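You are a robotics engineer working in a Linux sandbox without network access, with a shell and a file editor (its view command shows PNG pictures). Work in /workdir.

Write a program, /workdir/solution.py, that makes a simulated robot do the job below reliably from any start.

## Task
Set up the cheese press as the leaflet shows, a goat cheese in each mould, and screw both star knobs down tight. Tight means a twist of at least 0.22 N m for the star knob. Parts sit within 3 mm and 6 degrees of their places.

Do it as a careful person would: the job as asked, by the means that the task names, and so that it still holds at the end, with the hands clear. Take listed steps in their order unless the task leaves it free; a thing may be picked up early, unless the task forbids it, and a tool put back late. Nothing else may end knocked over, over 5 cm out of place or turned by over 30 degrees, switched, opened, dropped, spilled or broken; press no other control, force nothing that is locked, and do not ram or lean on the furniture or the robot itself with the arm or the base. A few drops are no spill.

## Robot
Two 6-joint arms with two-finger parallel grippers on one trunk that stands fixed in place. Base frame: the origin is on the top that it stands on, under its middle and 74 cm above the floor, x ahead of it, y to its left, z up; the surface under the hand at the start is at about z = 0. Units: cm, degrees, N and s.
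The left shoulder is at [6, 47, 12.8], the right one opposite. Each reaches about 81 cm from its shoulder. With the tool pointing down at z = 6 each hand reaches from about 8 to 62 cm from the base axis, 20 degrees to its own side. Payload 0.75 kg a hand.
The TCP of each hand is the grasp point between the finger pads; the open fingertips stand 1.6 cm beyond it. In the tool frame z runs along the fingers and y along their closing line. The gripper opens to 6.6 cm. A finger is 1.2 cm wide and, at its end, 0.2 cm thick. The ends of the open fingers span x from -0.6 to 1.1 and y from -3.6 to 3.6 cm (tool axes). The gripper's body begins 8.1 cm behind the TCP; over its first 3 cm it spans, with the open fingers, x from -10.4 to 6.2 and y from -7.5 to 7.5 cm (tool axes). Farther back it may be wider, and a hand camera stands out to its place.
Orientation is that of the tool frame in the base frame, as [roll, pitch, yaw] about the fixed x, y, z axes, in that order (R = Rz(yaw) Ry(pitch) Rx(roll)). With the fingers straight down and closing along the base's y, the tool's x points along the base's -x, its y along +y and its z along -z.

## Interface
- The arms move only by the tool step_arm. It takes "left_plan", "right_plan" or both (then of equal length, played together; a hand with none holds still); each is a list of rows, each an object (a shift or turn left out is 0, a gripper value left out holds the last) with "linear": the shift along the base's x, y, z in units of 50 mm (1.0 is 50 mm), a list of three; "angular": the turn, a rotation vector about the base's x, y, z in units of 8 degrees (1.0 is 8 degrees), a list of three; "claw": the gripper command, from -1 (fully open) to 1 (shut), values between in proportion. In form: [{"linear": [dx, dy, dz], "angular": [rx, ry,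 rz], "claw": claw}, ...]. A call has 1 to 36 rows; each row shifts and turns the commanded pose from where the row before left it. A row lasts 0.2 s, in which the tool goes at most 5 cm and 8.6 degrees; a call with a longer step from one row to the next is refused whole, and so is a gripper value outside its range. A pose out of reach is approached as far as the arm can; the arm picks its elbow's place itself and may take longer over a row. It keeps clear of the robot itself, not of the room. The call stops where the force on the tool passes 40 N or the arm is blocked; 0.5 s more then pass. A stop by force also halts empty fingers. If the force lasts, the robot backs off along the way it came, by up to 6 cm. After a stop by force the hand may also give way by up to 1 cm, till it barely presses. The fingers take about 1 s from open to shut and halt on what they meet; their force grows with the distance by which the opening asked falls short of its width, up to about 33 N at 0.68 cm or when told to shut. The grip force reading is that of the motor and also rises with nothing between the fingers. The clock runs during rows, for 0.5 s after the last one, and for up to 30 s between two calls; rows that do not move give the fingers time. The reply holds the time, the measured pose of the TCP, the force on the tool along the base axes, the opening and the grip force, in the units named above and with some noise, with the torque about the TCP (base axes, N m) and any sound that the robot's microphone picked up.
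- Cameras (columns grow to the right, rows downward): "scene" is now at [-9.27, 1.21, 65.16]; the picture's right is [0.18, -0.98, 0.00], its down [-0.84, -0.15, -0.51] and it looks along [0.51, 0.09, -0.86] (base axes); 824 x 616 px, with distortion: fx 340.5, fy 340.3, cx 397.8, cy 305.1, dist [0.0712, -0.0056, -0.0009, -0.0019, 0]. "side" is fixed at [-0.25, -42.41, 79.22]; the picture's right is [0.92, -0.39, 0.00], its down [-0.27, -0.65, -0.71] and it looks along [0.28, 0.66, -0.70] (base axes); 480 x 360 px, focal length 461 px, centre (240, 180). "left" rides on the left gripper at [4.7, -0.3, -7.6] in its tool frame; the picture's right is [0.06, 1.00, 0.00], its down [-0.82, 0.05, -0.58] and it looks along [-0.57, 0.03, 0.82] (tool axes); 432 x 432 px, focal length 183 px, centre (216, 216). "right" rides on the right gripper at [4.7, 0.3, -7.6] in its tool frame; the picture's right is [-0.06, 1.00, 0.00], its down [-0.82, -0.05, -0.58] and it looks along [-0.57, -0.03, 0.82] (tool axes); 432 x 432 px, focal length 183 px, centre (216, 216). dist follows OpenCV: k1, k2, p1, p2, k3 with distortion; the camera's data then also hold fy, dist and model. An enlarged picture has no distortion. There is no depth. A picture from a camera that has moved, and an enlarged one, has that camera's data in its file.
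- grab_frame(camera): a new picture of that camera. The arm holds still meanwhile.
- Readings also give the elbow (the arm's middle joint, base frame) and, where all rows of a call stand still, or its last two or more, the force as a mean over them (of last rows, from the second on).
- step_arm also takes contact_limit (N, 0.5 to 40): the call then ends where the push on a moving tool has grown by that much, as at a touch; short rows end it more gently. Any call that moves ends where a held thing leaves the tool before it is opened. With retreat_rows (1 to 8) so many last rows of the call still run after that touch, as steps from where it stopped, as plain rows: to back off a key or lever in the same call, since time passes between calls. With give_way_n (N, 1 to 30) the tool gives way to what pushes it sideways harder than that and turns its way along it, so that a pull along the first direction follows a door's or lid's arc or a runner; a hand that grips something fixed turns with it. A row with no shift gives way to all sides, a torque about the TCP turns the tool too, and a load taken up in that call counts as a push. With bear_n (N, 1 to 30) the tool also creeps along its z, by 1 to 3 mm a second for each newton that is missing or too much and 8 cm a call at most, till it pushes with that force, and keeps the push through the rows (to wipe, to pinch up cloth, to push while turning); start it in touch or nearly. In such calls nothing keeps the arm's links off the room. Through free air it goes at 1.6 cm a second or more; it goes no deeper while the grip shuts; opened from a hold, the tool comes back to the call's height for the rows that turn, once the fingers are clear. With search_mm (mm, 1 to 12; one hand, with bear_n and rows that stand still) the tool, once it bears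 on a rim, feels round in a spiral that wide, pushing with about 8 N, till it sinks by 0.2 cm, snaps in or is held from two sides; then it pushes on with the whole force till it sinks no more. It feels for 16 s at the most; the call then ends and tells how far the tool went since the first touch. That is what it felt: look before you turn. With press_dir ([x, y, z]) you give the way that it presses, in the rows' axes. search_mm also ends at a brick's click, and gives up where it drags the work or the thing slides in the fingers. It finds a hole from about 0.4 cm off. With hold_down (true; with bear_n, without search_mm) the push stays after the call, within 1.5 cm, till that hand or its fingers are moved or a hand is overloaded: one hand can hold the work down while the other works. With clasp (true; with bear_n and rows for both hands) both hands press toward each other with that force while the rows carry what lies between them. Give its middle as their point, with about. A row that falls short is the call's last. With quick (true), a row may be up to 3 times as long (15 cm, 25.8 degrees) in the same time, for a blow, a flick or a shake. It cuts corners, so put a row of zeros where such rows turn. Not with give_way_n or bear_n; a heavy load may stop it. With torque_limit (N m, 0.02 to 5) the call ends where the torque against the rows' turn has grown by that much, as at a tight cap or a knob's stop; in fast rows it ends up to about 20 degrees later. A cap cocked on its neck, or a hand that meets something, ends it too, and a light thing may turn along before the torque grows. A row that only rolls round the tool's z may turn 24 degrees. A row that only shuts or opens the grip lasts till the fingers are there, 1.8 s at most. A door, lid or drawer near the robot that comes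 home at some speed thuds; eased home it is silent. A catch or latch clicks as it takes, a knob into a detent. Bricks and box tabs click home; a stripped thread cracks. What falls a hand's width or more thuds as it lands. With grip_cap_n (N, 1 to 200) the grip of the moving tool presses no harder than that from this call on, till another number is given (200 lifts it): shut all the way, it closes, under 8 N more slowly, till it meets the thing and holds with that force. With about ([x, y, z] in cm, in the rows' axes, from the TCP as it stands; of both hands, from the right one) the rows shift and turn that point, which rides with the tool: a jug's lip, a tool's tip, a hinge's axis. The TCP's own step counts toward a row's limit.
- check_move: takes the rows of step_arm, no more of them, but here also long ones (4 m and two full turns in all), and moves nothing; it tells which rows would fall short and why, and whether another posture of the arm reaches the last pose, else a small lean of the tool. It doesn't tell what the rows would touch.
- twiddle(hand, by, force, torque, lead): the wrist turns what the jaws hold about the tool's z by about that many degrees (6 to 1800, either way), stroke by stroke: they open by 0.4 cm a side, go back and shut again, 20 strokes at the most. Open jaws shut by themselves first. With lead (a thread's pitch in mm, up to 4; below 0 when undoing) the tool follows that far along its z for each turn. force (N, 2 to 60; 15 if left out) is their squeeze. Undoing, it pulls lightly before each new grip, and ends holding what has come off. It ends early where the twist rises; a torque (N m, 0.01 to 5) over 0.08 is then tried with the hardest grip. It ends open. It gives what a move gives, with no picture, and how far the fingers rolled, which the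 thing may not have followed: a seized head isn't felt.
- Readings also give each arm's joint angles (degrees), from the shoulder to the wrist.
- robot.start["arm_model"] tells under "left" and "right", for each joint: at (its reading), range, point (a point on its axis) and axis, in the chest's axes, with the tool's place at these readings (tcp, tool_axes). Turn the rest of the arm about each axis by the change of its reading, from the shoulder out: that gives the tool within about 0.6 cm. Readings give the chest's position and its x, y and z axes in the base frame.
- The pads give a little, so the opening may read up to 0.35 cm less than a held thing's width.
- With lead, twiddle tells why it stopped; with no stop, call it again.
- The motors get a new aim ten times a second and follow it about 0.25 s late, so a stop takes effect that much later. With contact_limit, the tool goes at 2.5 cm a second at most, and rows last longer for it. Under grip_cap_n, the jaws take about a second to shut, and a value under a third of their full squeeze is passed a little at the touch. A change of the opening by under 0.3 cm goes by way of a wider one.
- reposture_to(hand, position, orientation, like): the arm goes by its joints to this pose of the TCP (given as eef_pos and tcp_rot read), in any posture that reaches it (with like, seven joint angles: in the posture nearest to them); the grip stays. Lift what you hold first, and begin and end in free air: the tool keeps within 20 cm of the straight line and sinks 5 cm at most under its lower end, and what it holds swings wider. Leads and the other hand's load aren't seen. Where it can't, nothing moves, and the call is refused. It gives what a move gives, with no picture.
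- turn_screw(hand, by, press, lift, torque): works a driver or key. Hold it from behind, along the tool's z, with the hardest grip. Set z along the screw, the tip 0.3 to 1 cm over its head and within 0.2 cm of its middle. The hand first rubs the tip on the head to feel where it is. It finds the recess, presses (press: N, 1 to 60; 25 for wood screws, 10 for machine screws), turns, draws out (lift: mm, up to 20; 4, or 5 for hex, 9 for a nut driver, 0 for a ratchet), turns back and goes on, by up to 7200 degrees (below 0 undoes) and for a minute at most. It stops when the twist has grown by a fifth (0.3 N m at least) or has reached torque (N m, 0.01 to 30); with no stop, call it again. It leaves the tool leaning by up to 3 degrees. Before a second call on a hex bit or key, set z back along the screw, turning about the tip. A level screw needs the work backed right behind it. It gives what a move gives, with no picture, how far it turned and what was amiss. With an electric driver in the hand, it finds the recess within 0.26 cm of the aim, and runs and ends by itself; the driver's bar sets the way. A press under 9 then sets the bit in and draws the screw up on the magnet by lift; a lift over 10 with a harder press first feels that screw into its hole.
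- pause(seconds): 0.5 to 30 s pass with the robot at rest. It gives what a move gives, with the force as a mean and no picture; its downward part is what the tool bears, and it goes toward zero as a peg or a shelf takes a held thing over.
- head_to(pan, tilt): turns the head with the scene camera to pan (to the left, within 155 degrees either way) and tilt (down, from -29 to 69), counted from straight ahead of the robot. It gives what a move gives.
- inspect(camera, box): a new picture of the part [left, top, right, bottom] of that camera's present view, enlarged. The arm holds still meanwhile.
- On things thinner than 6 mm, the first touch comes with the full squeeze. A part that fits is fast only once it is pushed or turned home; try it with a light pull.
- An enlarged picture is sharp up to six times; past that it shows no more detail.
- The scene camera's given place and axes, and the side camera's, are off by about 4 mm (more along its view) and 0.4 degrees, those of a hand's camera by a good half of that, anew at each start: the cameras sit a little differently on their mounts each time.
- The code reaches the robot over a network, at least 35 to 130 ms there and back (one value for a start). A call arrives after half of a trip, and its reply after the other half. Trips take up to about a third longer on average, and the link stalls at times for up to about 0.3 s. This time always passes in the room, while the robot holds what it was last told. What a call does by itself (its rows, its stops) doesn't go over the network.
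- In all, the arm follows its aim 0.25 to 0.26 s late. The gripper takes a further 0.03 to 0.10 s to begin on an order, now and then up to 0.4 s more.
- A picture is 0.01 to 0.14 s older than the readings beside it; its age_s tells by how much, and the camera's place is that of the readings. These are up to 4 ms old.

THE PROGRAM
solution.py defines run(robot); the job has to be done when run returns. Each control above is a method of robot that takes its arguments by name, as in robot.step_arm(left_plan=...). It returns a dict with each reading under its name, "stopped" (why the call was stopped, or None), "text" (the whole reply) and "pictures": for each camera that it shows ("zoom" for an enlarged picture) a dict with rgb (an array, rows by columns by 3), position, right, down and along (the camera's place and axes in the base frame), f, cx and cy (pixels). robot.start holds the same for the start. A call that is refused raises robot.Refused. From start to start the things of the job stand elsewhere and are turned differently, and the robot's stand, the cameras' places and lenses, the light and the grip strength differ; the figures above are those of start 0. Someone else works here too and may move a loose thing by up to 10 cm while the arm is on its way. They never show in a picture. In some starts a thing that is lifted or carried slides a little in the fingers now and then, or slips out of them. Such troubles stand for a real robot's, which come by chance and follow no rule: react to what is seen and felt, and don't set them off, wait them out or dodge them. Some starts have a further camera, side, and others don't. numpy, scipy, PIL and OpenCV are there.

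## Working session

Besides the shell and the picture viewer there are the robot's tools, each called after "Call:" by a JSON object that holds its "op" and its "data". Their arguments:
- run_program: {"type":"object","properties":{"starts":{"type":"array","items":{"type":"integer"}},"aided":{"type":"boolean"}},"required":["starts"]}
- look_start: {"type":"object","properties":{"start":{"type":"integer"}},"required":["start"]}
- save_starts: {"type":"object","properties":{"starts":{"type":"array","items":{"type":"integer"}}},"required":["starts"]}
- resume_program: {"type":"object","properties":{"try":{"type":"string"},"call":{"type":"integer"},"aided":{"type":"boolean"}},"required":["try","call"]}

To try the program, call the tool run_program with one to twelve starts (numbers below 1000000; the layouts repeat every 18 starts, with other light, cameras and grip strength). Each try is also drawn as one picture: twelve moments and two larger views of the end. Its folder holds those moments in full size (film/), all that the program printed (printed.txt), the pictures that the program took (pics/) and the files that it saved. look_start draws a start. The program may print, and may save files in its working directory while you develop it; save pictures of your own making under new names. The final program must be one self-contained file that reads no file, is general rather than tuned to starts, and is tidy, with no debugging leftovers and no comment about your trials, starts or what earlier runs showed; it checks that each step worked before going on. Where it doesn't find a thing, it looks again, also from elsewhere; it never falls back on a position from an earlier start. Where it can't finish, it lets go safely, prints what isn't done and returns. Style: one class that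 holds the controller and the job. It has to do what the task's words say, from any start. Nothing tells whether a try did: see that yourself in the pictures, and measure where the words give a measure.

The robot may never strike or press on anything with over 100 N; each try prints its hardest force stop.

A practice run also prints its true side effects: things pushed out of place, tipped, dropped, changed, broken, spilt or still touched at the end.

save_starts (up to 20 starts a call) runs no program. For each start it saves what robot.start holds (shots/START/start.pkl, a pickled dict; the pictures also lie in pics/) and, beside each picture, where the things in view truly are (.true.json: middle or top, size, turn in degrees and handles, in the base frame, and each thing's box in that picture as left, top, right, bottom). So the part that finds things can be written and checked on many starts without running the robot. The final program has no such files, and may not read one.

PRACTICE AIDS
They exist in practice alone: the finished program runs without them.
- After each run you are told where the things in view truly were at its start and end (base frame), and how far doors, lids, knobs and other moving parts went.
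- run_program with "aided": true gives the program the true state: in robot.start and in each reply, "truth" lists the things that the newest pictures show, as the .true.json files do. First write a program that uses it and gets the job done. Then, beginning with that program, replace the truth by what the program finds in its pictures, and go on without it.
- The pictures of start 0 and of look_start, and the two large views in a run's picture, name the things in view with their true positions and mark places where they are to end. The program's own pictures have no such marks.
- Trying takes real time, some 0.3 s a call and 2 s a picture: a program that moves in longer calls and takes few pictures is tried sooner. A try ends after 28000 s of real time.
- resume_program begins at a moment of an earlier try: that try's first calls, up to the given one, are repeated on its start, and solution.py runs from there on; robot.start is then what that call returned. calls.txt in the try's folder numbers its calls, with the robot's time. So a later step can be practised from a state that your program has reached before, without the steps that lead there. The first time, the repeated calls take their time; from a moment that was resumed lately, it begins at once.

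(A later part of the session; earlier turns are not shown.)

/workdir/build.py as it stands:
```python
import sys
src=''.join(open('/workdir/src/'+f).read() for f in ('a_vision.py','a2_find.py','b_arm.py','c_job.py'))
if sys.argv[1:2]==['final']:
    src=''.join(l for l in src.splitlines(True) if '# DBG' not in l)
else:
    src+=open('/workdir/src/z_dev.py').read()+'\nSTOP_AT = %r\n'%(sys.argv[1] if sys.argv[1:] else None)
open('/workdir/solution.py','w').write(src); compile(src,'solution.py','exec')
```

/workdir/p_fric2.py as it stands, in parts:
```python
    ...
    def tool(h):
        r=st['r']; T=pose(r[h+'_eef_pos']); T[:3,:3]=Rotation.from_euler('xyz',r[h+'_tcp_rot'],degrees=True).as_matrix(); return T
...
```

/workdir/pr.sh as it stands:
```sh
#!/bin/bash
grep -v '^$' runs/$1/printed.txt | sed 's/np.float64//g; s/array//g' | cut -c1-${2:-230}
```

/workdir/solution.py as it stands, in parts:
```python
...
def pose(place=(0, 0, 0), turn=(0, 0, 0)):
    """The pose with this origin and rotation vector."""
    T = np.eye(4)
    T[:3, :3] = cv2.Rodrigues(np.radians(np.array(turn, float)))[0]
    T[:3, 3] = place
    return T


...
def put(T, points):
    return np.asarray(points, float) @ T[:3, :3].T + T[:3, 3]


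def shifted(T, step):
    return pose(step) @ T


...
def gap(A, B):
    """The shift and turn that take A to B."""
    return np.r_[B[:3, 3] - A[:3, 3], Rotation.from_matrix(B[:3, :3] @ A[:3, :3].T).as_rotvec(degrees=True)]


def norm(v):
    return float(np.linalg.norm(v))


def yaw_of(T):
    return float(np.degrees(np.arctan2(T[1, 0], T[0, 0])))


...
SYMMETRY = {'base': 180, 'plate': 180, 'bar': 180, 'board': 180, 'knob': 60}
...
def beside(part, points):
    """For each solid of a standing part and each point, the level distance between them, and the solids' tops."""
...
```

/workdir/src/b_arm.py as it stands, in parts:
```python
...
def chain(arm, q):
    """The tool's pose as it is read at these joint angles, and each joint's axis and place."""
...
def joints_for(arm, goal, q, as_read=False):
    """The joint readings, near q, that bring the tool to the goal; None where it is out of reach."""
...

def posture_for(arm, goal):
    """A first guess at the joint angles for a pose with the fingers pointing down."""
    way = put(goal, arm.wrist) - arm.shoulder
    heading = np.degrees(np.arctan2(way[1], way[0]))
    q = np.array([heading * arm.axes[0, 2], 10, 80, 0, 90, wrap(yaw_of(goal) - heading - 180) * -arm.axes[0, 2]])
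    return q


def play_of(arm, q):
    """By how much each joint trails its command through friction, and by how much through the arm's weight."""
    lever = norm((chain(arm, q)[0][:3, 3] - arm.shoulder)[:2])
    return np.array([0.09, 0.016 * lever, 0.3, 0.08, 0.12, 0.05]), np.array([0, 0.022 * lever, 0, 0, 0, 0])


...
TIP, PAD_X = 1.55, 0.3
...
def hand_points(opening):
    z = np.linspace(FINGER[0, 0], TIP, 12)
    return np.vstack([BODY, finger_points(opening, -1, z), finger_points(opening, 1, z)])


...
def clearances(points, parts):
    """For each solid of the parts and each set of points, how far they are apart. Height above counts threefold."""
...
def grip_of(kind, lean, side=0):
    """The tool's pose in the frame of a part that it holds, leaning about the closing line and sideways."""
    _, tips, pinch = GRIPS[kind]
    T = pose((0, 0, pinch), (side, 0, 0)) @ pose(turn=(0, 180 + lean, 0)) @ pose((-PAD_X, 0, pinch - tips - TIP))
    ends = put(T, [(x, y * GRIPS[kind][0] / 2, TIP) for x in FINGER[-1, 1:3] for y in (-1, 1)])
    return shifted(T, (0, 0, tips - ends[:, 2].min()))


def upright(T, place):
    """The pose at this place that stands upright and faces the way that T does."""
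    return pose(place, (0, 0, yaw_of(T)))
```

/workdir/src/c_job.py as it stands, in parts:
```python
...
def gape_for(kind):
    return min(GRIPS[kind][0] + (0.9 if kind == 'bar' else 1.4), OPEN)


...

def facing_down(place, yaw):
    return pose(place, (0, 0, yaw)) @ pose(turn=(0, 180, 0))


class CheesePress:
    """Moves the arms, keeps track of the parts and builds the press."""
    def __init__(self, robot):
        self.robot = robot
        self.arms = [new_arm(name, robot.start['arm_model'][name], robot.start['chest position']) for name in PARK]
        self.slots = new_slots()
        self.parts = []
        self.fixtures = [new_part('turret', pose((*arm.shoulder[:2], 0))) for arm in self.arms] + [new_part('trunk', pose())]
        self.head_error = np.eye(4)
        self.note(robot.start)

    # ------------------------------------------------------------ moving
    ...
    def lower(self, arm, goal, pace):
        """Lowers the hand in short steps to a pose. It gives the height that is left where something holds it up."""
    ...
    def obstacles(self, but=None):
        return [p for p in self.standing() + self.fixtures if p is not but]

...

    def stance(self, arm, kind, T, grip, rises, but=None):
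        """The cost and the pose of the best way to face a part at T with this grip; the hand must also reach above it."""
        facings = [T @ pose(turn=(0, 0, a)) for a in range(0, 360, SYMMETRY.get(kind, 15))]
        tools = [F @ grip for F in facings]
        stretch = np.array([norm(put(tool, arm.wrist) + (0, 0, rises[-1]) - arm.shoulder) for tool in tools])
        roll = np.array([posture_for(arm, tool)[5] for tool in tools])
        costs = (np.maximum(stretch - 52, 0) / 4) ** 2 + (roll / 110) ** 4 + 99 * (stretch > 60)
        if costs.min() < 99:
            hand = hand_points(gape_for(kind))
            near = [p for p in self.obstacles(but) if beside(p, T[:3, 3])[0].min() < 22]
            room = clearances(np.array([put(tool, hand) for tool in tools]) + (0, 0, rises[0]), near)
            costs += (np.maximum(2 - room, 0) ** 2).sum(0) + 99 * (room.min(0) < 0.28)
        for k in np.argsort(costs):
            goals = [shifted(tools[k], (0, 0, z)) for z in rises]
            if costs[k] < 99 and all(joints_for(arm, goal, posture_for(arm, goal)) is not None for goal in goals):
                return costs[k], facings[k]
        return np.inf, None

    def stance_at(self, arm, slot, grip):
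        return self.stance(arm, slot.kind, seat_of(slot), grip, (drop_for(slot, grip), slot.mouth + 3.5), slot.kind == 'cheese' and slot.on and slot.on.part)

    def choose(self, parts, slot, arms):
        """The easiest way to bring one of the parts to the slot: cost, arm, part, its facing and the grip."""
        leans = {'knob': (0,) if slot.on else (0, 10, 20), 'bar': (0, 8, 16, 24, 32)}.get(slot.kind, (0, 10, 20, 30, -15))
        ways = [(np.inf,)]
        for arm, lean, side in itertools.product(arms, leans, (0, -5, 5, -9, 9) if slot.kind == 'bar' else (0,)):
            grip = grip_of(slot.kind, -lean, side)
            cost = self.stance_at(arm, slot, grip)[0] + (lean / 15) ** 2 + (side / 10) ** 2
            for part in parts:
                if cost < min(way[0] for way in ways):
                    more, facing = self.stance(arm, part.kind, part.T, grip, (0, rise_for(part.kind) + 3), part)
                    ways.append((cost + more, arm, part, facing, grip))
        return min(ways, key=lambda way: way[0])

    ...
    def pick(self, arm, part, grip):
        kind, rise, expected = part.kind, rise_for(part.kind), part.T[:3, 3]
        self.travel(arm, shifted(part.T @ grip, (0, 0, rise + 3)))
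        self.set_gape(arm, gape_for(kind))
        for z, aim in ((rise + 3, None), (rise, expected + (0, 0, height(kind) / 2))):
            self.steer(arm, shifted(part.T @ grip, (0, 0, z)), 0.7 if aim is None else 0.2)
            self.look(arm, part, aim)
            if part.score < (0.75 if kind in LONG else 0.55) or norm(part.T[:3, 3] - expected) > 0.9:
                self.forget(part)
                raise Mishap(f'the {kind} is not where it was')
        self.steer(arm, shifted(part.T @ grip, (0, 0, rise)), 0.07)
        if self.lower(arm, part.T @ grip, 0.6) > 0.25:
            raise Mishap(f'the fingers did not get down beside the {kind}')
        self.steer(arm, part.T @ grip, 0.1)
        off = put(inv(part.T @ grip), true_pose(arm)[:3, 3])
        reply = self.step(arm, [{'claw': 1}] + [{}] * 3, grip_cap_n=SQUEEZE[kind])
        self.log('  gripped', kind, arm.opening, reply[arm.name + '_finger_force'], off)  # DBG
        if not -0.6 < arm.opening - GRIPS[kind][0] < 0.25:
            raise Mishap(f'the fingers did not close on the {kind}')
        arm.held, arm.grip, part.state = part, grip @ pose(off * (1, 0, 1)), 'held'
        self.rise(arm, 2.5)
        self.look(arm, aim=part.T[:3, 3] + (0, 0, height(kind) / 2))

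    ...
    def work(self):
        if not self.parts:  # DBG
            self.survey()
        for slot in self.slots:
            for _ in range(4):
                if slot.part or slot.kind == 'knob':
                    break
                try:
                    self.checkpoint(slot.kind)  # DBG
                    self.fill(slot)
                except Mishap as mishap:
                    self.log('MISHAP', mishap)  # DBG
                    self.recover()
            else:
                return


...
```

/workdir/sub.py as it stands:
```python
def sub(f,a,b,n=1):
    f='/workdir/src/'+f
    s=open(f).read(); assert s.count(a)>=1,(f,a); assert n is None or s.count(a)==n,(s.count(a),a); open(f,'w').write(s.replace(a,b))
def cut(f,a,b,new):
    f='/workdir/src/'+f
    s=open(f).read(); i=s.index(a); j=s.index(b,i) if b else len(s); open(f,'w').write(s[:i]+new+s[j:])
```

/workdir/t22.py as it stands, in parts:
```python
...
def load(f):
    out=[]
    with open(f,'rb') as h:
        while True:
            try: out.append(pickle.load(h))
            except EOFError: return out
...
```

```bash
cd /workdir && python3 - <<'E'
import json,glob,numpy as np
for s in range(18):
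    seen={}
    for f in glob.glob(f'shots/{s}/pics/*.true.json'):
        for t in json.load(open(f))['things']:
            seen[(t['name'],tuple(t['centre']))]=1
    L=sorted((round(float(np.hypot(p[0]-6,p[1]-47)),1),n[:8],p[:2]) for n,p in seen)
    print(s,L[:3])
E
```

```text
0 [(14.2, 'follower', (20.2, 46.2)), (18.4, 'cheese m', (10.8, 29.2)), (19.6, 'goat che', (22.7, 36.7))]
1 [(15.9, 'follower', (21.7, 49.6)), (17.5, 'goat che', (19.8, 36.2)), (23.2, 'follower', (29.1, 45.3))]
2 [(14.3, 'follower', (20.3, 46.5)), (19.3, 'cheese m', (15.6, 30.3)), (24.0, 'goat che', (26.9, 35.2))]
3 [(14.1, 'follower', (20.0, 45.3)), (18.2, 'goat che', (20.5, 36.0)), (24.0, 'follower', (30.0, 47.2))]
4 [(14.9, 'follower', (20.8, 48.4)), (16.4, 'goat che', (18.0, 35.8)), (22.7, 'follower', (28.6, 44.8))]
5 [(16.0, 'follower', (22.0, 46.2)), (18.2, 'goat che', (20.5, 36.0)), (23.7, 'follower', (29.7, 45.6))]
6 [(13.6, 'follower', (19.4, 44.6)), (18.8, 'goat che', (20.6, 35.2)), (22.6, 'follower', (28.5, 45.4))]
7 [(14.2, 'follower', (14.8, 35.8)), (14.5, 'follower', (20.5, 47.0)), (21.5, 'goat che', (24.2, 35.5))]
8 [(14.3, 'follower', (20.3, 46.6)), (16.8, 'goat che', (19.0, 36.3)), (22.8, 'follower', (28.7, 45.3))]
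9 [(14.0, 'follower', (19.7, 49.9)), (17.0, 'goat che', (19.1, 36.1)), (22.7, 'follower', (28.7, 47.9))]
10 [(12.7, 'follower', (10.4, 35.1)), (18.4, 'goat che', (21.3, 36.7)), (22.2, 'follower', (28.1, 45.4))]
11 [(12.6, 'follower', (18.6, 47.3)), (17.8, 'goat che', (20.0, 36.0)), (23.0, 'cheese m', (12.8, 25.0))]
12 [(14.1, 'follower', (19.9, 49.3)), (21.5, 'follower', (27.4, 44.7)), (22.1, 'goat che', (24.9, 35.5))]
13 [(13.3, 'follower', (19.1, 49.1)), (18.8, 'goat che', (21.7, 36.6)), (21.2, 'cheese m', (14.5, 27.6))]
14 [(13.9, 'goat che', (15.0, 36.4)), (14.8, 'follower', (20.6, 49.2)), (20.1, 'goat che', (23.0, 36.3))]
15 [(15.8, 'goat che', (17.2, 35.9)), (15.9, 'follower', (21.6, 50.0)), (22.1, 'goat che', (25.2, 36.0))]
16 [(15.4, 'follower', (21.4, 46.6)), (22.4, 'goat che', (25.5, 36.0)), (24.3, 'follower', (30.3, 46.1))]
17 [(14.6, 'follower', (20.4, 49.4)), (19.2, 'goat che', (21.4, 35.6)), (21.6, 'follower', (27.6, 47.5))]
```

```bash
cd /workdir
cat > e2.py <<'E'
from sub import *
f='c_job.py'
cut(f,"    def stance(self","    def stance_at",'''    def stance(self, arm, kind, T, grip, rises, but=None):
        """The cost and the pose of the best way to face a part at T with this grip; the hand must also reach above it."""
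        if kind not in SYMMETRY:
            T = upright(pose(turn=(0, 0, straight_yaw(arm, T[:3, 3]))), T[:3, 3])
        facings = [T @ pose(turn=(0, 0, a)) for a in range(0, 360, SYMMETRY.get(kind, 15))]
        tools = [F @ grip for F in facings]
        costs = np.array([strain(arm, tool, rises[-1]) for tool in tools])
        if costs.min() < 99:
            hand = hand_points(gape_for(kind))
            near = [p for p in self.obstacles(but) if beside(p, T[:3, 3])[0].min() < 22]
            room = clearances(np.array([put(tool, hand) for tool in tools]) + (0, 0, rises[0]), near)
            costs += (np.maximum(2 - room, 0) ** 2).sum(0) + 99 * (room.min(0) < 0.28)
            for failed in self.failures:
                costs += [3 * (norm(gap(failed, tool) / (3, 3, 3, 6, 6, 6)) < 1) for tool in tools]
        for k in np.argsort(costs):
            goals = [shifted(tools[k], (0, 0, z)) for z in rises]
            if costs[k] < 99 and all(joints_for(arm, goal, posture_for(arm, goal)) is not None for goal in goals):
                return costs[k], facings[k]
        return np.inf, None

''')
sub(f,"""        self.head_error = np.eye(4)
""","""        self.head_error = np.eye(4)
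        self.failures = []
""")
sub(f,"""        if self.lower(arm, part.T @ grip, 0.6) > 0.25:
""","""        self.failures.append(part.T @ grip)
        if self.lower(arm, part.T @ grip, 0.6) > 0.25:
""")
sub(f,"""        arm.held, arm.grip, part.state = part, grip @ pose(off * (1, 0, 1)), 'held'
""","""        self.failures.pop()
        arm.held, arm.grip, part.state = part, grip @ pose(off * (1, 0, 1)), 'held'
""")
sub(f,"(0, 10, 20, 30, -15))","(0, 10, 20, 30, -15, -22))")
f='b_arm.py'
sub(f,'''def play_of(arm, q):''','''def straight_yaw(arm, place):
    """The yaw of a part at this place that the hand faces with its wrist not rolled."""
    way = place - arm.shoulder
    yaw = np.degrees(np.arctan2(way[1], way[0]))
    goal = facing_down(place + (0, 0, 4), yaw)
    q = joints_for(arm, goal, posture_for(arm, goal))
    return yaw if q is None else yaw + q[5] * arm.axes[0, 2]


def strain(arm, tool, rise):
    """How awkward a pose is: for the stretch that it takes above it, the wrist's roll and the arm's own turret."""
    wrist = put(tool, arm.wrist) - arm.shoulder
    stretch, roll = norm(wrist + (0, 0, rise)), abs(posture_for(arm, tool)[5])
    tip = norm((tool[:3, 3] - arm.shoulder)[:2])
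    room = min(tip - 12.4, 0.63 * tip + 0.37 * norm(wrist[:2]) - 13.7) - 0.07 * min(roll, 60)
    return (max(stretch - 52, 0) / 4) ** 2 + 99 * (stretch > 60) + (roll / 110) ** 4 + 3 * max(1.5 - room, 0) ** 2


def play_of(arm, q):''')
sub(f,'''def posture_for(arm, goal):''','''def facing_down(place, yaw):
    return pose(place, (0, 0, yaw)) @ pose(turn=(0, 180, 0))


def posture_for(arm, goal):''')
sub('c_job.py','''def facing_down(place, yaw):
    return pose(place, (0, 0, yaw)) @ pose(turn=(0, 180, 0))


''','')
sub(f,'''    T = pose((0, 0, pinch), (side, 0, 0)) @ pose(turn=(0, 180 + lean, 0)) @ pose((-PAD_X, 0, pinch - tips - TIP))
''','''    pad = 0 if kind == 'knob' else PAD_X + 0.4 * (lean > 0)
    T = pose((0, 0, pinch), (side, 0, 0)) @ pose(turn=(0, 180 + lean, 0)) @ pose((-pad, 0, pinch - tips - TIP))
''')
E
python3 e2.py && python3 build.py && cat > t23.py <<'E'
import pickle,numpy as np,sys,time
import solution as S
from solution import *
np.set_printoptions(precision=2,suppress=True,linewidth=220)
sys.modules['__main__'].Record=Record
n,clock,_,state=pickle.load(open('runs/011_start3/ck/0407.pkl','rb'))
job=CheesePress.__new__(CheesePress); vars(job).update(state); job.failures=[]
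arm=job.arms[0]
print(arm.axes, arm.errors)
slot=[s for s in job.slots if not s.part][0]
parts=[p for p in job.parts if p.kind=='follower' and p.state=='loose']
for xy in [(20.3,45.35),(18.6,47.3),(10.4,35.1)]:
    parts[0].T[:2,3]=xy
    t=time.time()
    c,a,p,F,g=job.choose(parts,slot,job.arms)
    q=joints_for(arm,F@g,posture_for(arm,F@g)); R=chain(arm,q)[0]
    print(c,yaw_of(F),g[:3,2],q,'read r',norm((R[:3,3]-arm.shoulder)[:2]),R[:3,2],time.time()-t)
E
python3 t23.py
```

```text
[[ 0.    0.   -1.  ]
 [ 0.15  0.99  0.  ]
 [ 0.15  0.99  0.  ]
 [-0.99  0.15 -0.04]
 [ 0.15  0.99  0.  ]
 [ 0.01 -0.    1.  ]] [-0.27  0.03 -0.46  0.27  1.36 -0.48  0.12 -0.51  0.12  0.29  0.02 -0.24 -0.18  0.06]
0.9307037148643201 -7.20927608152413 [ 0.  0. -1.] [  6.98 -29.65 157.39  -0.44  51.55   0.01] read r 14.321956869246772 [ 0.01  0.   -1.  ] 0.4521341323852539
2.1036395438817603 0.9817358265753074 [-0.26  0.   -0.97] [ -1.03 -19.05 151.47  -0.49  61.8    0.23] read r 13.090651970477845 [-0.24  0.   -0.97] 0.5084693431854248
2.1212656375140275 -71.82863363509483 [-0.26  0.   -0.97] [ 71.71 -18.26 151.01  -0.67  61.74   0.28] read r 13.305285607568617 [-0.07  0.24 -0.97] 0.5347702503204346
```

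```bash
cd /workdir && python3 - <<'E'
from sub import *
sub('c_job.py',"if slot.part or slot.kind == 'knob':","if slot.part:")
sub('c_job.py',"for _ in range(4):\n                if slot.part:","for _ in range(5):\n                if slot.part:")
E
python3 build.py knob; (for i in $(seq 1 120); do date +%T; top -bn1 | sed -n '3,4p;8,14p' | cut -c1-100; for d in runs/014_*; do echo -n "$d $(tail -1 $d/printed.txt 2>/dev/null| cut -c1-10) "; done; echo; sleep 60; done > mon.txt 2>&1 &)
```

```text
(no output)
```

Call:
{"op": "run_program", "data": {"starts": [3,13,10,8,16,7], "aided": true}}

```text
start 3: the program ran to its end; ended at 480 s after 451 calls; force stops 0; side effects: cp mould2 is still touched; cp curd2 is still touched; picture: runs/014_start3/film.png
truly, at the start (base frame, cm): press base middle [17.5, 4.7, 9.4], turned -108.0 degrees; drain plate middle [33.5, 0.4, 1.5], turned -87.0 degrees; cheese mould middle [18.3, 26.1, 2.8], turned -88.0 degrees; goat cheese middle [20.5, 36.0, 3.1], turned -90.0 degrees; follower middle [20.0, 45.3, 2.0], turned -52.0 degrees; cheese mould middle [26.3, 27.0, 2.8], turned -85.0 degrees; goat cheese middle [28.5, 36.0, 3.1], turned -90.0 degrees; follower middle [30.0, 47.2, 2.0], turned -87.0 degrees; cheese mould middle [36.3, 26.1, 2.8], turned -96.0 degrees; goat cheese middle [36.5, 36.0, 3.1], turned -90.0 degrees; follower middle [39.5, 49.0, 2.0], turned -112.0 degrees; press bar middle [46.8, 1.9, 0.8], turned -90.0 degrees; spring collar middle [37.3, -15.2, 0.4], turned -95.0 degrees; spring collar middle [41.4, 3.4, 0.4], turned -99.0 degrees; spring middle [40.3, 15.4, 1.8], turned -86.0 degrees; spring collar middle [41.1, -2.6, 0.4], turned -104.0 degrees
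truly, at the end (base frame, cm): press base middle [17.5, 4.7, 9.4], turned -108.0 degrees; drain plate middle [17.5, 4.7, 3.9], turned -107.0 degrees; cheese mould middle [15.9, -1.6, 6.0], turned -171.0 degrees; goat cheese middle [20.5, 36.0, 3.1], turned -90.0 degrees; follower middle [20.0, 45.3, 2.0], turned -52.0 degrees; cheese mould middle [17.7, 5.3, 6.0], turned -129.0 degrees; goat cheese middle [28.5, 36.0, 3.1], turned -90.0 degrees; follower middle [30.0, 47.2, 2.0], turned -87.0 degrees; cheese mould middle [29.3, 49.2, 23.2], turned -64.0 degrees; goat cheese middle [30.1, 49.2, 25.6], turned -74.0 degrees; follower middle [39.5, 49.0, 2.0], turned -112.0 degrees; press bar middle [46.8, 1.9, 0.8], turned -90.0 degrees; spring collar middle [37.3, -15.2, 0.4], turned -95.0 degrees; spring collar middle [41.4, 3.4, 0.4], turned -99.0 degrees; spring middle [40.3, 15.4, 1.8], turned -86.0 degrees; spring collar middle [41.1, -2.6, 0.4], turned -104.0 degrees
9, 2.3]
 440  466       lower 0.22 [-0.03  0.1  -0.12 -0.08 -0.07 -0.09] [0.5, -1.6, 2.9]
 441  467       lower 0.00 [-0.05  0.08 -0.06  0.11  0.   -0.09] [-2.1, 5.2, 0.0]
 441  467   entered cheese 0 left -0.06
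 442  468       lower 0.57 [-0.04  0.1   0.06 -0.35 -0.18 -0.08] [1.2, -1.3, 2.3]
 443  469       lower 0.00 [ 0.04 -0.1   0.44 -0.82 -0.36 -0.08] [0.4, -1.5, 13.9]
 444  469       lower 0.00 [ 0.05 -0.12  0.42 -0.9  -0.4   0.33] [-2.2, 5.2, 13.1]
 444  469   seated cheese left 0.42
 444  469 MISHAP the cheese is stuck on its way down
 451  480 survey {} bas(17.8,4.7):0.44 pla(17.8,4.7):1.00 bar(47.3,2.2):0.96 boa(28.5,36.2):0.81 mou(15.8,-1.6):0.47 mou(17.8,4.7):0.53 mou(19.7,11.0):0.23 che(28.6,36.2):0.99 che(29.2,49.0):0.95 che(20.6,36.1):0.97 fol(39.6,49.5):0.89 fol(30.0,47.5):0.92 fol(19.9,45.4):0.89 spr(40.7,15.7):0.93 spr(41.5,20.2):0.86 kno(34.2,19.0):0.83 col(41.5,-2.4):0.92 col(37.8,-15.0):0.94 col(41.9,3.6):0.89 col(41.9,11.0):0.88 kno(46.9,24.0):0.60
END 451 479.5

start 13: the program ran to its end; ended at 508 s after 513 calls; force stops 0; side effects: cp bar is still touched; picture: runs/014_start13/film.png
truly, at the start (base frame, cm): press base middle [17.8, 5.7, 9.4], turned -94.0 degrees; drain plate middle [31.1, -4.6, 1.5], turned -84.0 degrees; cheese mould middle [14.5, 27.6, 2.8], turned -93.0 degrees; goat cheese middle [21.7, 36.6, 3.1], turned -91.0 degrees; follower middle [19.1, 49.1, 2.0], turned -125.0 degrees; cheese mould middle [23.7, 26.4, 2.8], turned -92.0 degrees; goat cheese middle [29.7, 36.4, 3.1], turned -91.0 degrees; follower middle [30.0, 46.7, 2.0], turned -87.0 degrees; cheese mould middle [35.6, 25.2, 2.8], turned -92.0 degrees; goat cheese middle [37.7, 36.2, 3.1], turned -91.0 degrees; follower middle [38.9, 46.2, 2.0], turned -74.0 degrees; press bar middle [47.0, 4.5, 0.8], turned -90.0 degrees; spring collar middle [41.4, -11.9, 0.4], turned -93.0 degrees; spring collar middle [39.6, 1.5, 0.4], turned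 -97.0 degrees; spring middle [31.1, 11.7, 1.8], turned -114.0 degrees; spring collar middle [41.6, -3.9, 0.4], turned -83.0 degrees
truly, at the end (base frame, cm): press base middle [17.8, 5.7, 9.4], turned -94.0 degrees; drain plate middle [17.8, 5.8, 3.9], turned -94.0 degrees; cheese mould middle [17.9, 5.9, 5.6], turned -56.0 degrees; goat cheese middle [17.4, -0.7, 5.1], turned -124.0 degrees; follower middle [17.3, -0.7, 9.0], turned -108.0 degrees; cheese mould middle [17.4, -0.7, 5.6], turned -119.0 degrees; goat cheese middle [18.2, 12.4, 5.1], turned -123.0 degrees; follower middle [18.1, 12.5, 9.0], turned -143.0 degrees; cheese mould middle [18.2, 12.4, 5.6], turned -115.0 degrees; goat cheese middle [17.9, 5.8, 5.1], turned -146.0 degrees; follower middle [17.9, 5.9, 9.0], turned -149.0 degrees; press bar middle [47.2, 4.3, 2.7], turned -90.0 degrees; spring collar middle [41.4, -11.9, 0.4], turned -93.0 degrees; spring collar middle [39.6, 1.5, 0.4], turned -97.0 degrees; spring middle [31.1, 11.7, 1.8], turned -114.0 degrees; spring collar middle [41.6, -3.9, 0.4], turned -83.0 degrees
  self.pick(arm, part, grip)
    ~~~~~~~~~^^^^^^^^^^^^^^^^^
  File "solution.py", line 1146, in pick
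    self.look(arm, aim=part.T[:3, 3] + (0, 0, height(kind) / 2))
    ~~~~~~~~~^^^^^^^^^^^^^^^^^^^^^^^^^^^^^^^^^^^^^^^^^^^^^^^^^^^
  File "solution.py", line 1036, in look
    self.look_in_hand(arm, views)
    ~~~~~~~~~~~~~~~~~^^^^^^^^^^^^
  File "solution.py", line 1014, in look_in_hand
    mask_part(view, new_part(part.kind, inv(arm.grip)))
    ~~~~~~~~~^^^^^^^^^^^^^^^^^^^^^^^^^^^^^^^^^^^^^^^^^^
  File "solution.py", line 662, in mask_part
    cover(view, points[(points - view.T[:3, 3]) @ view.T[:3, 2] > 1])
    ~~~~~^^^^^^^^^^^^^^^^^^^^^^^^^^^^^^^^^^^^^^^^^^^^^^^^^^^^^^^^^^^^
  File "solution.py", line 648, in cover
    cv2.fillConvexPoly(view.free, hull, 0)
    ~~~~~~~~~~~~~~~~~~^^^^^^^^^^^^^^^^^^^^
cv2.error: OpenCV(4.12.0) /io/opencv/modules/imgproc/src/drawing.cpp:2404: error: (-215:Assertion failed) points.checkVector(2, CV_32S) >= 0 in function 'fillConvexPoly'


END 513 507.9

start 10: the program ran to its end; ended at 516 s after 501 calls; force stops 0; side effects: cp bar is still touched; picture: runs/014_start10/film.png
truly, at the start (base frame, cm): press base middle [20.0, 4.7, 9.4], turned -98.0 degrees; drain plate middle [34.1, 0.3, 1.5], turned -91.0 degrees; cheese mould middle [16.1, 25.5, 2.8], turned -86.0 degrees; goat cheese middle [21.3, 36.7, 3.1], turned -91.0 degrees; follower middle [10.4, 35.1, 2.0], turned -76.0 degrees; cheese mould middle [26.9, 25.7, 2.8], turned -82.0 degrees; goat cheese middle [29.3, 36.6, 3.1], turned -91.0 degrees; follower middle [28.1, 45.4, 2.0], turned -73.0 degrees; cheese mould middle [35.4, 25.3, 2.8], turned -111.0 degrees; goat cheese middle [37.3, 36.4, 3.1], turned -91.0 degrees; follower middle [37.8, 49.0, 2.0], turned -118.0 degrees; press bar middle [47.5, 3.3, 0.8], turned -90.0 degrees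; spring collar middle [34.9, -20.0, 0.4], turned -82.0 degrees; spring collar middle [42.3, 3.6, 0.4], turned -100.0 degrees; spring middle [43.1, 14.6, 1.8], turned -76.0 degrees; spring collar middle [29.7, -16.1, 0.4], turned -122.0 degrees
truly, at the end (base frame, cm): press base middle [20.0, 4.7, 9.4], turned -98.0 degrees; drain plate middle [20.1, 4.7, 3.9], turned -98.0 degrees; cheese mould middle [21.0, 11.4, 5.6], turned -58.0 degrees; goat cheese middle [19.2, -1.9, 5.1], turned -132.0 degrees; follower middle [21.0, 11.4, 9.0], turned -70.0 degrees; cheese mould middle [20.0, 4.8, 5.6], turned -79.0 degrees; goat cheese middle [20.0, 4.8, 5.1], turned -143.0 degrees; follower middle [20.0, 4.9, 9.0], turned -145.0 degrees; cheese mould middle [19.1, -1.7, 5.6], turned -118.0 degrees; goat cheese middle [20.9, 11.4, 5.1], turned -144.0 degrees; follower middle [19.1, -1.8, 9.0], turned 160.0 degrees; press bar middle [47.7, 3.1, 2.9], turned -90.0 degrees; spring collar middle [34.9, -20.0, 0.4], turned -82.0 degrees; spring collar middle [42.3, 3.6, 0.4], turned -100.0 degrees; spring middle [43.1, 14.6, 1.8], turned -76.0 degrees; spring collar middle [29.7, -16.1, 0.4], turned -122.0 degrees
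  self.pick(arm, part, grip)
    ~~~~~~~~~^^^^^^^^^^^^^^^^^
  File "solution.py", line 1146, in pick
    self.look(arm, aim=part.T[:3, 3] + (0, 0, height(kind) / 2))
    ~~~~~~~~~^^^^^^^^^^^^^^^^^^^^^^^^^^^^^^^^^^^^^^^^^^^^^^^^^^^
  File "solution.py", line 1036, in look
    self.look_in_hand(arm, views)
    ~~~~~~~~~~~~~~~~~^^^^^^^^^^^^
  File "solution.py", line 1014, in look_in_hand
    mask_part(view, new_part(part.kind, inv(arm.grip)))
    ~~~~~~~~~^^^^^^^^^^^^^^^^^^^^^^^^^^^^^^^^^^^^^^^^^^
  File "solution.py", line 662, in mask_part
    cover(view, points[(points - view.T[:3, 3]) @ view.T[:3, 2] > 1])
    ~~~~~^^^^^^^^^^^^^^^^^^^^^^^^^^^^^^^^^^^^^^^^^^^^^^^^^^^^^^^^^^^^
  File "solution.py", line 648, in cover
    cv2.fillConvexPoly(view.free, hull, 0)
    ~~~~~~~~~~~~~~~~~~^^^^^^^^^^^^^^^^^^^^
cv2.error: OpenCV(4.12.0) /io/opencv/modules/imgproc/src/drawing.cpp:2404: error: (-215:Assertion failed) points.checkVector(2, CV_32S) >= 0 in function 'fillConvexPoly'


END 501 515.7

start 8: the program ran to its end; ended at 93 s after 83 calls; force stops 0; side effects: none; picture: runs/014_start8/film.png
truly, at the start (base frame, cm): press base middle [16.9, 3.4, 9.4], turned -74.0 degrees; drain plate middle [33.0, 0.2, 1.5], turned -94.0 degrees; cheese mould middle [16.7, 26.0, 2.8], turned -65.0 degrees; goat cheese middle [19.0, 36.3, 3.1], turned -89.0 degrees; follower middle [20.3, 46.6, 2.0], turned -64.0 degrees; cheese mould middle [25.5, 26.5, 2.8], turned -69.0 degrees; goat cheese middle [27.0, 36.5, 3.1], turned -89.0 degrees; follower middle [28.7, 45.3, 2.0], turned -94.0 degrees; cheese mould middle [34.4, 26.5, 2.8], turned -97.0 degrees; goat cheese middle [35.0, 36.7, 3.1], turned -89.0 degrees; follower middle [37.0, 49.8, 2.0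], turned -118.0 degrees; press bar middle [46.5, -0.2, 0.8], turned -91.0 degrees; spring collar middle [29.6, -21.0, 0.4], turned -103.0 degrees; spring collar middle [40.2, 3.6, 0.4], turned -81.0 degrees; spring middle [39.6, 15.4, 1.8], turned -123.0 degrees; spring collar middle [40.7, -1.5, 0.4], turned -90.0 degrees
truly, at the end (base frame, cm): press base middle [16.9, 3.4, 9.4], turned -74.0 degrees; drain plate middle [17.1, 2.9, 4.2], turned -73.0 degrees; cheese mould middle [16.7, 26.0, 2.8], turned -65.0 degrees; goat cheese middle [19.0, 36.3, 3.1], turned -89.0 degrees; follower middle [20.3, 46.6, 2.0], turned -64.0 degrees; cheese mould middle [25.5, 26.5, 2.8], turned -69.0 degrees; goat cheese middle [27.0, 36.5, 3.1], turned -89.0 degrees; follower middle [28.7, 45.3, 2.0], turned -94.0 degrees; cheese mould middle [34.4, 26.5, 2.8], turned -97.0 degrees; goat cheese middle [35.0, 36.7, 3.1], turned -89.0 degrees; follower middle [37.0, 49.8, 2.0], turned -118.0 degrees; press bar middle [46.5, -0.2, 0.8], turned -91.0 degrees; spring collar middle [29.6, -21.0, 0.4], turned -103.0 degrees; spring collar middle [40.2, 3.6, 0.4], turned -81.0 degrees; spring middle [39.6, 15.4, 1.8], turned -123.0 degrees; spring collar middle [40.7, -1.5, 0.4], turned -90.0 degrees
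kpoint plate
  68   82 MISHAP no plate can be reached
  75   86 survey {'plate': 1} bas(16.9,3.6):0.80 bar(46.6,-0.0):1.00 boa(27.2,36.8):0.92 mou(16.8,26.2):0.90 mou(34.5,26.7):0.71 mou(25.6,26.8):0.86 che(27.2,36.8):0.98 che(19.2,36.6):1.00 che(35.3,37.0):0.99 fol(20.5,46.9):0.95 fol(28.9,45.6):0.97 fol(37.3,50.1):0.89 spr(43.2,20.8):0.89 spr(39.7,15.6):0.92 kno(43.8,28.8):0.85 kno(33.1,19.4):0.85 col(40.7,-1.3):1.00 col(40.4,9.9):0.89 col(40.3,3.8):0.89 col(29.5,-20.7):0.89
  76   88 ======== checkpoint plate
  76   88 MISHAP no plate can be reached
  83   93 survey {'plate': 1} bas(16.9,3.6):0.79 bar(46.6,-0.1):1.00 boa(27.1,36.8):0.94 mou(16.8,26.2):0.90 mou(34.5,26.7):0.73 mou(25.6,26.7):0.87 che(27.2,36.8):0.98 che(19.2,36.6):1.00 che(35.3,37.0):0.99 fol(20.5,46.9):0.96 fol(28.9,45.5):0.96 fol(37.3,50.1):0.89 spr(43.2,20.8):0.88 spr(39.7,15.6):0.92 kno(43.8,28.8):0.84 kno(33.1,19.4):0.86 col(40.7,-1.3):0.97 col(40.4,9.9):0.87 col(40.3,3.8):0.88 col(29.5,-20.7):0.90
END 83 92.8

start 16: the program ran to its end; ended at 395 s after 382 calls; force stops 0; side effects: none; picture: runs/014_start16/film.png
truly, at the start (base frame, cm): press base middle [21.7, 3.9, 9.4], turned -98.0 degrees; drain plate middle [38.7, 2.5, 1.5], turned -86.0 degrees; cheese mould middle [21.0, 26.9, 2.8], turned -69.0 degrees; goat cheese middle [25.5, 36.0, 3.1], turned -90.0 degrees; follower middle [21.4, 46.6, 2.0], turned -94.0 degrees; cheese mould middle [33.9, 26.3, 2.8], turned -85.0 degrees; goat cheese middle [33.5, 36.0, 3.1], turned -90.0 degrees; follower middle [30.3, 46.1, 2.0], turned -88.0 degrees; cheese mould middle [44.3, 25.8, 2.8], turned -120.0 degrees; goat cheese middle [41.5, 36.0, 3.1], turned -90.0 degrees; follower middle [51.7, 33.4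, 2.0], turned -81.0 degrees; press bar middle [52.0, 4.5, 0.8], turned -90.0 degrees; spring collar middle [38.5, -21.1, 0.4], turned -74.0 degrees; spring collar middle [46.0, 3.4, 0.4], turned -104.0 degrees; spring middle [45.1, 13.3, 1.8], turned -86.0 degrees; spring collar middle [36.5, -13.4, 0.4], turned -101.0 degrees
truly, at the end (base frame, cm): press base middle [21.7, 3.9, 9.4], turned -98.0 degrees; drain plate middle [21.7, 3.9, 3.9], turned -98.0 degrees; cheese mould middle [22.6, 10.5, 5.6], turned -96.0 degrees; goat cheese middle [21.8, 3.7, 5.1], turned -132.0 degrees; follower middle [21.4, 46.6, 2.0], turned -94.0 degrees; cheese mould middle [21.7, 3.9, 5.6], turned -117.0 degrees; goat cheese middle [20.6, -2.5, 5.1], turned -140.0 degrees; follower middle [30.3, 46.1, 2.0], turned -88.0 degrees; cheese mould middle [20.7, -2.5, 5.6], turned -134.0 degrees; goat cheese middle [49.6, 27.0, 2.1], turned 135.0 degrees; follower middle [51.7, 33.4, 2.0], turned -81.0 degrees; press bar middle [52.0, 4.5, 0.8], turned -90.0 degrees; spring collar middle [38.5, -21.1, 0.4], turned -74.0 degrees; spring collar middle [46.0, 3.4, 0.4], turned -104.0 degrees; spring middle [45.1, 13.3, 1.8], turned -86.0 degrees; spring collar middle [36.5, -13.4, 0.4], turned -101.0 degrees
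oint cheese
 369  379 MISHAP no cheese can be reached
 375  385 survey {'cheese': 1} bas(22.3,3.6):0.65 pla(22.3,3.7):0.50 bar(52.7,4.1):0.99 boa(34.4,35.8):0.92 mou(21.3,-2.7):0.96 mou(23.2,10.2):0.98 mou(22.3,3.6):0.99 che(22.3,3.7):0.33 fol(31.3,45.9):0.92 fol(22.4,46.5):0.88 fol(52.6,33.1):0.84 spr(48.3,16.8):1.00 spr(45.9,12.9):0.82 kno(36.0,18.4):0.80 kno(53.1,23.1):0.67 col(37.0,-13.7):0.95 col(46.9,8.9):0.90 col(46.6,3.0):0.85 col(38.9,-21.4):0.97 che(21.4,-2.8):0.29
 376  388 ======== checkpoint cheese
 376  388 MISHAP no cheese can be reached
 382  394 survey {'cheese': 1} bas(22.3,3.6):0.64 pla(22.3,3.7):0.49 bar(52.7,4.1):0.99 boa(34.4,35.8):0.93 mou(21.3,-2.7):0.96 mou(23.2,10.2):0.98 mou(22.3,3.6):0.99 che(22.3,3.7):0.39 fol(31.3,45.9):0.95 fol(22.4,46.5):0.90 fol(52.6,33.1):0.81 spr(48.3,16.8):0.99 spr(45.9,12.9):0.80 kno(36.0,18.4):0.82 kno(53.1,23.1):0.66 col(37.0,-13.7):0.95 col(46.9,8.9):0.90 col(46.6,3.0):0.87 col(38.9,-21.3):1.00 che(21.4,-2.8):0.24
END 382 394.4

start 7: the program ran to its end; ended at 443 s after 433 calls; force stops 0; side effects: none; picture: runs/014_start7/film.png
truly, at the start (base frame, cm): press base middle [18.1, 4.7, 9.4], turned -103.0 degrees; drain plate middle [33.2, 1.6, 1.5], turned -95.0 degrees; cheese mould middle [14.7, 26.8, 2.8], turned -104.0 degrees; goat cheese middle [24.2, 35.5, 3.1], turned -87.0 degrees; follower middle [14.8, 35.8, 2.0], turned -77.0 degrees; cheese mould middle [29.1, 26.3, 2.8], turned -93.0 degrees; goat cheese middle [32.2, 35.9, 3.1], turned -87.0 degrees; follower middle [20.5, 47.0, 2.0], turned -90.0 degrees; cheese mould middle [39.8, 26.3, 2.8], turned -98.0 degrees; goat cheese middle [40.2, 36.4, 3.1], turned -87.0 degrees; follower middle [36.3, 46.6,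 2.0], turned -76.0 degrees; press bar middle [47.0, 4.5, 0.8], turned -90.0 degrees; spring collar middle [39.3, -15.7, 0.4], turned -73.0 degrees; spring collar middle [40.5, 3.2, 0.4], turned -86.0 degrees; spring middle [36.8, 17.4, 1.8], turned -119.0 degrees; spring collar middle [41.5, -6.1, 0.4], turned -78.0 degrees
truly, at the end (base frame, cm): press base middle [18.1, 4.7, 9.4], turned -103.0 degrees; drain plate middle [18.1, 4.7, 3.9], turned -103.0 degrees; cheese mould middle [19.6, 11.1, 5.6], turned -80.0 degrees; goat cheese middle [19.6, 11.2, 5.1], turned -123.0 degrees; follower middle [14.8, 35.8, 2.0], turned -77.0 degrees; cheese mould middle [18.1, 4.7, 5.6], turned -123.0 degrees; goat cheese middle [17.9, 4.7, 5.1], turned -138.0 degrees; follower middle [20.5, 47.0, 2.0], turned -90.0 degrees; cheese mould middle [16.6, -1.6, 5.6], turned -128.0 degrees; goat cheese middle [16.7, -1.6, 5.1], turned -151.0 degrees; follower middle [16.6, -1.6, 9.0], turned -153.0 degrees; press bar middle [47.0, 4.5, 0.8], turned -90.0 degrees; spring collar middle [39.3, -15.7, 0.4], turned -73.0 degrees; spring collar middle [40.5, 3.2, 0.4], turned -86.0 degrees; spring middle [36.8, 17.4, 1.8], turned -119.0 degrees; spring collar middle [41.5, -6.1, 0.4], turned -78.0 degrees
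.86 fol(14.3,36.0):0.94 fol(16.4,-1.6):0.47 spr(41.1,18.6):0.97 spr(36.5,17.7):0.98 kno(31.2,19.1):0.86 kno(45.8,23.9):0.76 col(41.3,-5.7):0.98 col(39.1,-15.4):0.94 col(41.3,13.0):0.89 col(40.2,3.5):0.85 fol(19.9,47.4):0.91
 422  429 ======== checkpoint follower
 422  429 fetch follower [19.87 47.37] left cost 1.0 yaw 2 [-0.26  0.   -0.97] 
 424  434     steer 0 miss 0.42
 425  434    look left [-0.04  0.01 -0.03 -0.29 -0.49 -0.11] [0.54] boa:1.00 fol:0.74 kno:0.04 *fol:0.53 [ 0.02 -0.02  0.  ]
 425  434 MISHAP the follower is not where it was
 433  443 survey {} bas(17.8,4.7):0.77 pla(17.8,4.9):0.90 bar(46.7,4.9):1.00 boa(31.6,36.3):0.86 mou(19.3,11.3):0.83 mou(16.4,-1.6):0.93 mou(17.9,4.8):0.89 che(16.6,-1.6):0.00 che(17.7,4.8):0.85 che(19.3,11.4):0.86 fol(14.3,36.0):0.94 fol(16.4,-1.6):0.47 spr(41.1,18.6):0.97 spr(36.5,17.7):0.98 kno(31.2,19.1):0.86 kno(45.7,23.9):0.75 col(41.3,-5.7):0.98 col(39.1,-15.4):0.94 col(41.3,13.1):0.89 col(40.2,3.5):0.86 fol(19.9,47.4):0.93
END 433 443.1
```

```bash
cd /workdir; head -40 mon.txt | cut -c1-180; grep -c . mon.txt; grep -E '^runs|^[0-9]{2}:' mon.txt | paste - - | cut -c1-200 | sed 's/runs.014_start//g' | awk 'NR%3==0'; pkill -f 'seq 1 120'; ls -la --time-style=full-iso runs/014_start*/printed.txt
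```

```text
14:24:36
%Cpu(s):  2.4 us,  2.4 sy,  0.0 ni, 95.1 id,  0.0 wa,  0.0 hi,  0.0 si,  0.0 st 
MiB Mem :   3984.7 total,   3589.2 free,    350.0 used,    267.4 buff/cache     
    1 root      10 -10   66436  14036  10076 S   0.0   0.3   0:40.02 process_a+
    2 root      20   0       0      0      0 S   0.0   0.0   0:00.00 kthreadd
    3 root      20   0       0      0      0 S   0.0   0.0   0:00.00 pool_work+
    4 root       0 -20       0      0      0 I   0.0   0.0   0:00.00 kworker/R+
    5 root       0 -20       0      0      0 I   0.0   0.0   0:00.00 kworker/R+
    6 root       0 -20       0      0      0 I   0.0   0.0   0:00.00 kworker/R+
    7 root       0 -20       0      0      0 I   0.0   0.0   0:00.00 kworker/R+
runs/014_*  
14:25:36
%Cpu(s):  0.0 us,  2.5 sy,  0.0 ni, 97.5 id,  0.0 wa,  0.0 hi,  0.0 si,  0.0 st 
MiB Mem :   3984.7 total,   3354.7 free,    579.3 used,    272.5 buff/cache     
    1 root      10 -10   70348  17152  10076 S   0.0   0.4   0:40.24 process_a+
    2 root      20   0       0      0      0 S   0.0   0.0   0:00.00 kthreadd
    3 root      20   0       0      0      0 S   0.0   0.0   0:00.00 pool_work+
    4 root       0 -20       0      0      0 I   0.0   0.0   0:00.00 kworker/R+
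    5 root       0 -20       0      0      0 I   0.0   0.0   0:00.00 kworker/R+
    6 root       0 -20       0      0      0 I   0.0   0.0   0:00.00 kworker/R+
    7 root       0 -20       0      0      0 I   0.0   0.0   0:00.00 kworker/R+
runs/014_start10  runs/014_start16  runs/014_start7  runs/014_start8  
14:26:36
%Cpu(s):  2.6 us,  0.0 sy,  0.0 ni, 97.4 id,  0.0 wa,  0.0 hi,  0.0 si,  0.0 st 
MiB Mem :   3984.7 total,   3102.1 free,    796.5 used,    308.0 buff/cache     
 1318 root      20   0       0      0      0 I   4.9   0.0   0:22.49 kdamond.0
 3572 agent     20   0   21088  17344   8724 S   4.9   0.4   0:00.26 python3.13
 3575 agent     20   0  511836 133668  53668 S   4.9   3.3   0:06.63 python3.13
    1 root      10 -10   73184  19584  10076 S   0.0   0.5   0:40.67 process_a+
    2 root      20   0       0      0      0 S   0.0   0.0   0:00.00 kthreadd
    3 root      20   0       0      0      0 S   0.0   0.0   0:00.00 pool_work+
    4 root       0 -20       0      0      0 I   0.0   0.0   0:00.00 kworker/R+
runs/014_start10   28   38  runs/014_start13    6    6  runs/014_start16   27   35  runs/014_start3    6    9  runs/014_start7   21   34  runs/014_start8   23   33  
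14:27:36
%Cpu(s):  2.4 us,  0.0 sy,  0.0 ni, 95.1 id,  0.0 wa,  0.0 hi,  0.0 si,  2.4 st 
MiB Mem :   3984.7 total,   3053.2 free,    823.1 used,    330.6 buff/cache     
    1 root      10 -10   73944  20048  10076 S   0.0   0.5   0:41.14 process_a+
    2 root      20   0       0      0      0 S   0.0   0.0   0:00.00 kthreadd
    3 root      20   0       0      0      0 S   0.0   0.0   0:00.00 pool_work+
    4 root       0 -20       0      0      0 I   0.0   0.0   0:00.00 kworker/R+
396
14:26:36	10   28   38  13    6    6  16   27   35  3    6    9  7   21   34  8   23   33  
14:29:37	10  110  110  13   91   92  16  114  113  3   82   91  7  114  109  8  
14:32:38	10  198  196  13  176  174  16  206  203  3  167  178  7  206  199  8  
14:35:38	10  313  309  13  301  291  16  325  327  3  291  291  7  325  311  8  
14:38:39	10  442  461  13  444  446  16  3  392  411  7  8  
14:41:40	10  13  16  3  7  8  
14:44:41	10  13  16  3  7  8  
14:47:42	10  13  16  3  7  8  
14:50:42	10  13  16  3  7  8  
14:53:43	10  13  16  3  7  8  
14:56:44	10  13  16  3  7  8  
14:59:44	10  13  16  3  7  8  
-rw-r--r-- 1 agent agent 31143 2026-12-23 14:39:54.640399632 +0000 runs/014_start10/printed.txt
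-rw-r--r-- 1 agent agent 30965 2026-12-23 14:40:01.765442391 +0000 runs/014_start13/printed.txt
-rw-r--r-- 1 agent agent 23354 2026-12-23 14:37:21.584051162 +0000 runs/014_start16/printed.txt
-rw-r--r-- 1 agent agent 27183 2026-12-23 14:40:31.790763172 +0000 runs/014_start3/printed.txt
-rw-r--r-- 1 agent agent 25165 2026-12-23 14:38:15.347901176 +0000 runs/014_start7/printed.txt
-rw-r--r-- 1 agent agent  6348 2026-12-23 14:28:54.193325734 +0000 runs/014_start8/printed.txt
```

```bash
cd /workdir && for s in 3 8 16 7 13 10; do echo "== $s"; ./pr.sh 014_start$s 150 | grep -E 'MISHAP|BLOCKED|<' ; done
```

```text
== 3
  33   41 MISHAP the fingers did not get down beside the plate
 175  186   BLOCKED mould 0 left 0.44
 191  199   BLOCKED mould 1 left 0.22
 202  208   BLOCKED mould 2 left 0.22
 256  262   BLOCKED mould 0 left 0.29
 270  273   BLOCKED mould 1 left 0.85
 273  275   BLOCKED mould 2 left 0.80
 329  330 MISHAP the cheese is stuck on its way down
 356  363 MISHAP the cheese is stuck on its way down
 384  398 MISHAP the cheese is stuck on its way down
 414  434 MISHAP the cheese is stuck on its way down
 444  469 MISHAP the cheese is stuck on its way down
== 8
     <43 step_arm: clock: 53.3 | left joints allow a turn about the tool's z of: [180.0, -160.0] | stopped in row 28 (left hand): the held thing left 
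  43   53 MISHAP the left arm was stopped: stopped in row 28 (left hand): the held thing left the tool; the commanded pose is now the measured one
  52   67 MISHAP no plate can be reached
  60   74 MISHAP no plate can be reached
  68   82 MISHAP no plate can be reached
  76   88 MISHAP no plate can be reached
== 16
     <210 step_arm: clock: 207.6 | left joints allow a turn about the tool's z of: [170.0, -170.0] | stopped in row 10 (left hand): the held thing lef
 210  208 MISHAP the left arm was stopped: stopped in row 10 (left hand): the held thing left the tool; the commanded pose is now the measured one
     <236 step_arm: clock: 237.0 | left joints allow a turn about the tool's z of: [170.0, -170.0] | stopped in row 8 (left hand): the held thing left
 236  237 MISHAP the left arm was stopped: stopped in row 8 (left hand): the held thing left the tool; the commanded pose is now the measured one
 275  278   BLOCKED cheese 0 left 0.97
 346  345 MISHAP no cheese can be reached
 355  362 MISHAP no cheese can be reached
 362  371 MISHAP no cheese can be reached
 369  379 MISHAP no cheese can be reached
 376  388 MISHAP no cheese can be reached
== 7
 374  366 MISHAP the follower is not where it was
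 386  382 MISHAP the follower is not where it was
 401  400 MISHAP the follower is not where it was
 413  418 MISHAP the follower is not where it was
 425  434 MISHAP the follower is not where it was
== 13
 201  196 MISHAP the cheese is not where it was
 301  291 MISHAP no cheese can be reached
== 10
  51   57   BLOCKED plate 0 left 0.26
 415  416 MISHAP the follower is not where it was
 427  438 MISHAP the follower is not where it was
```

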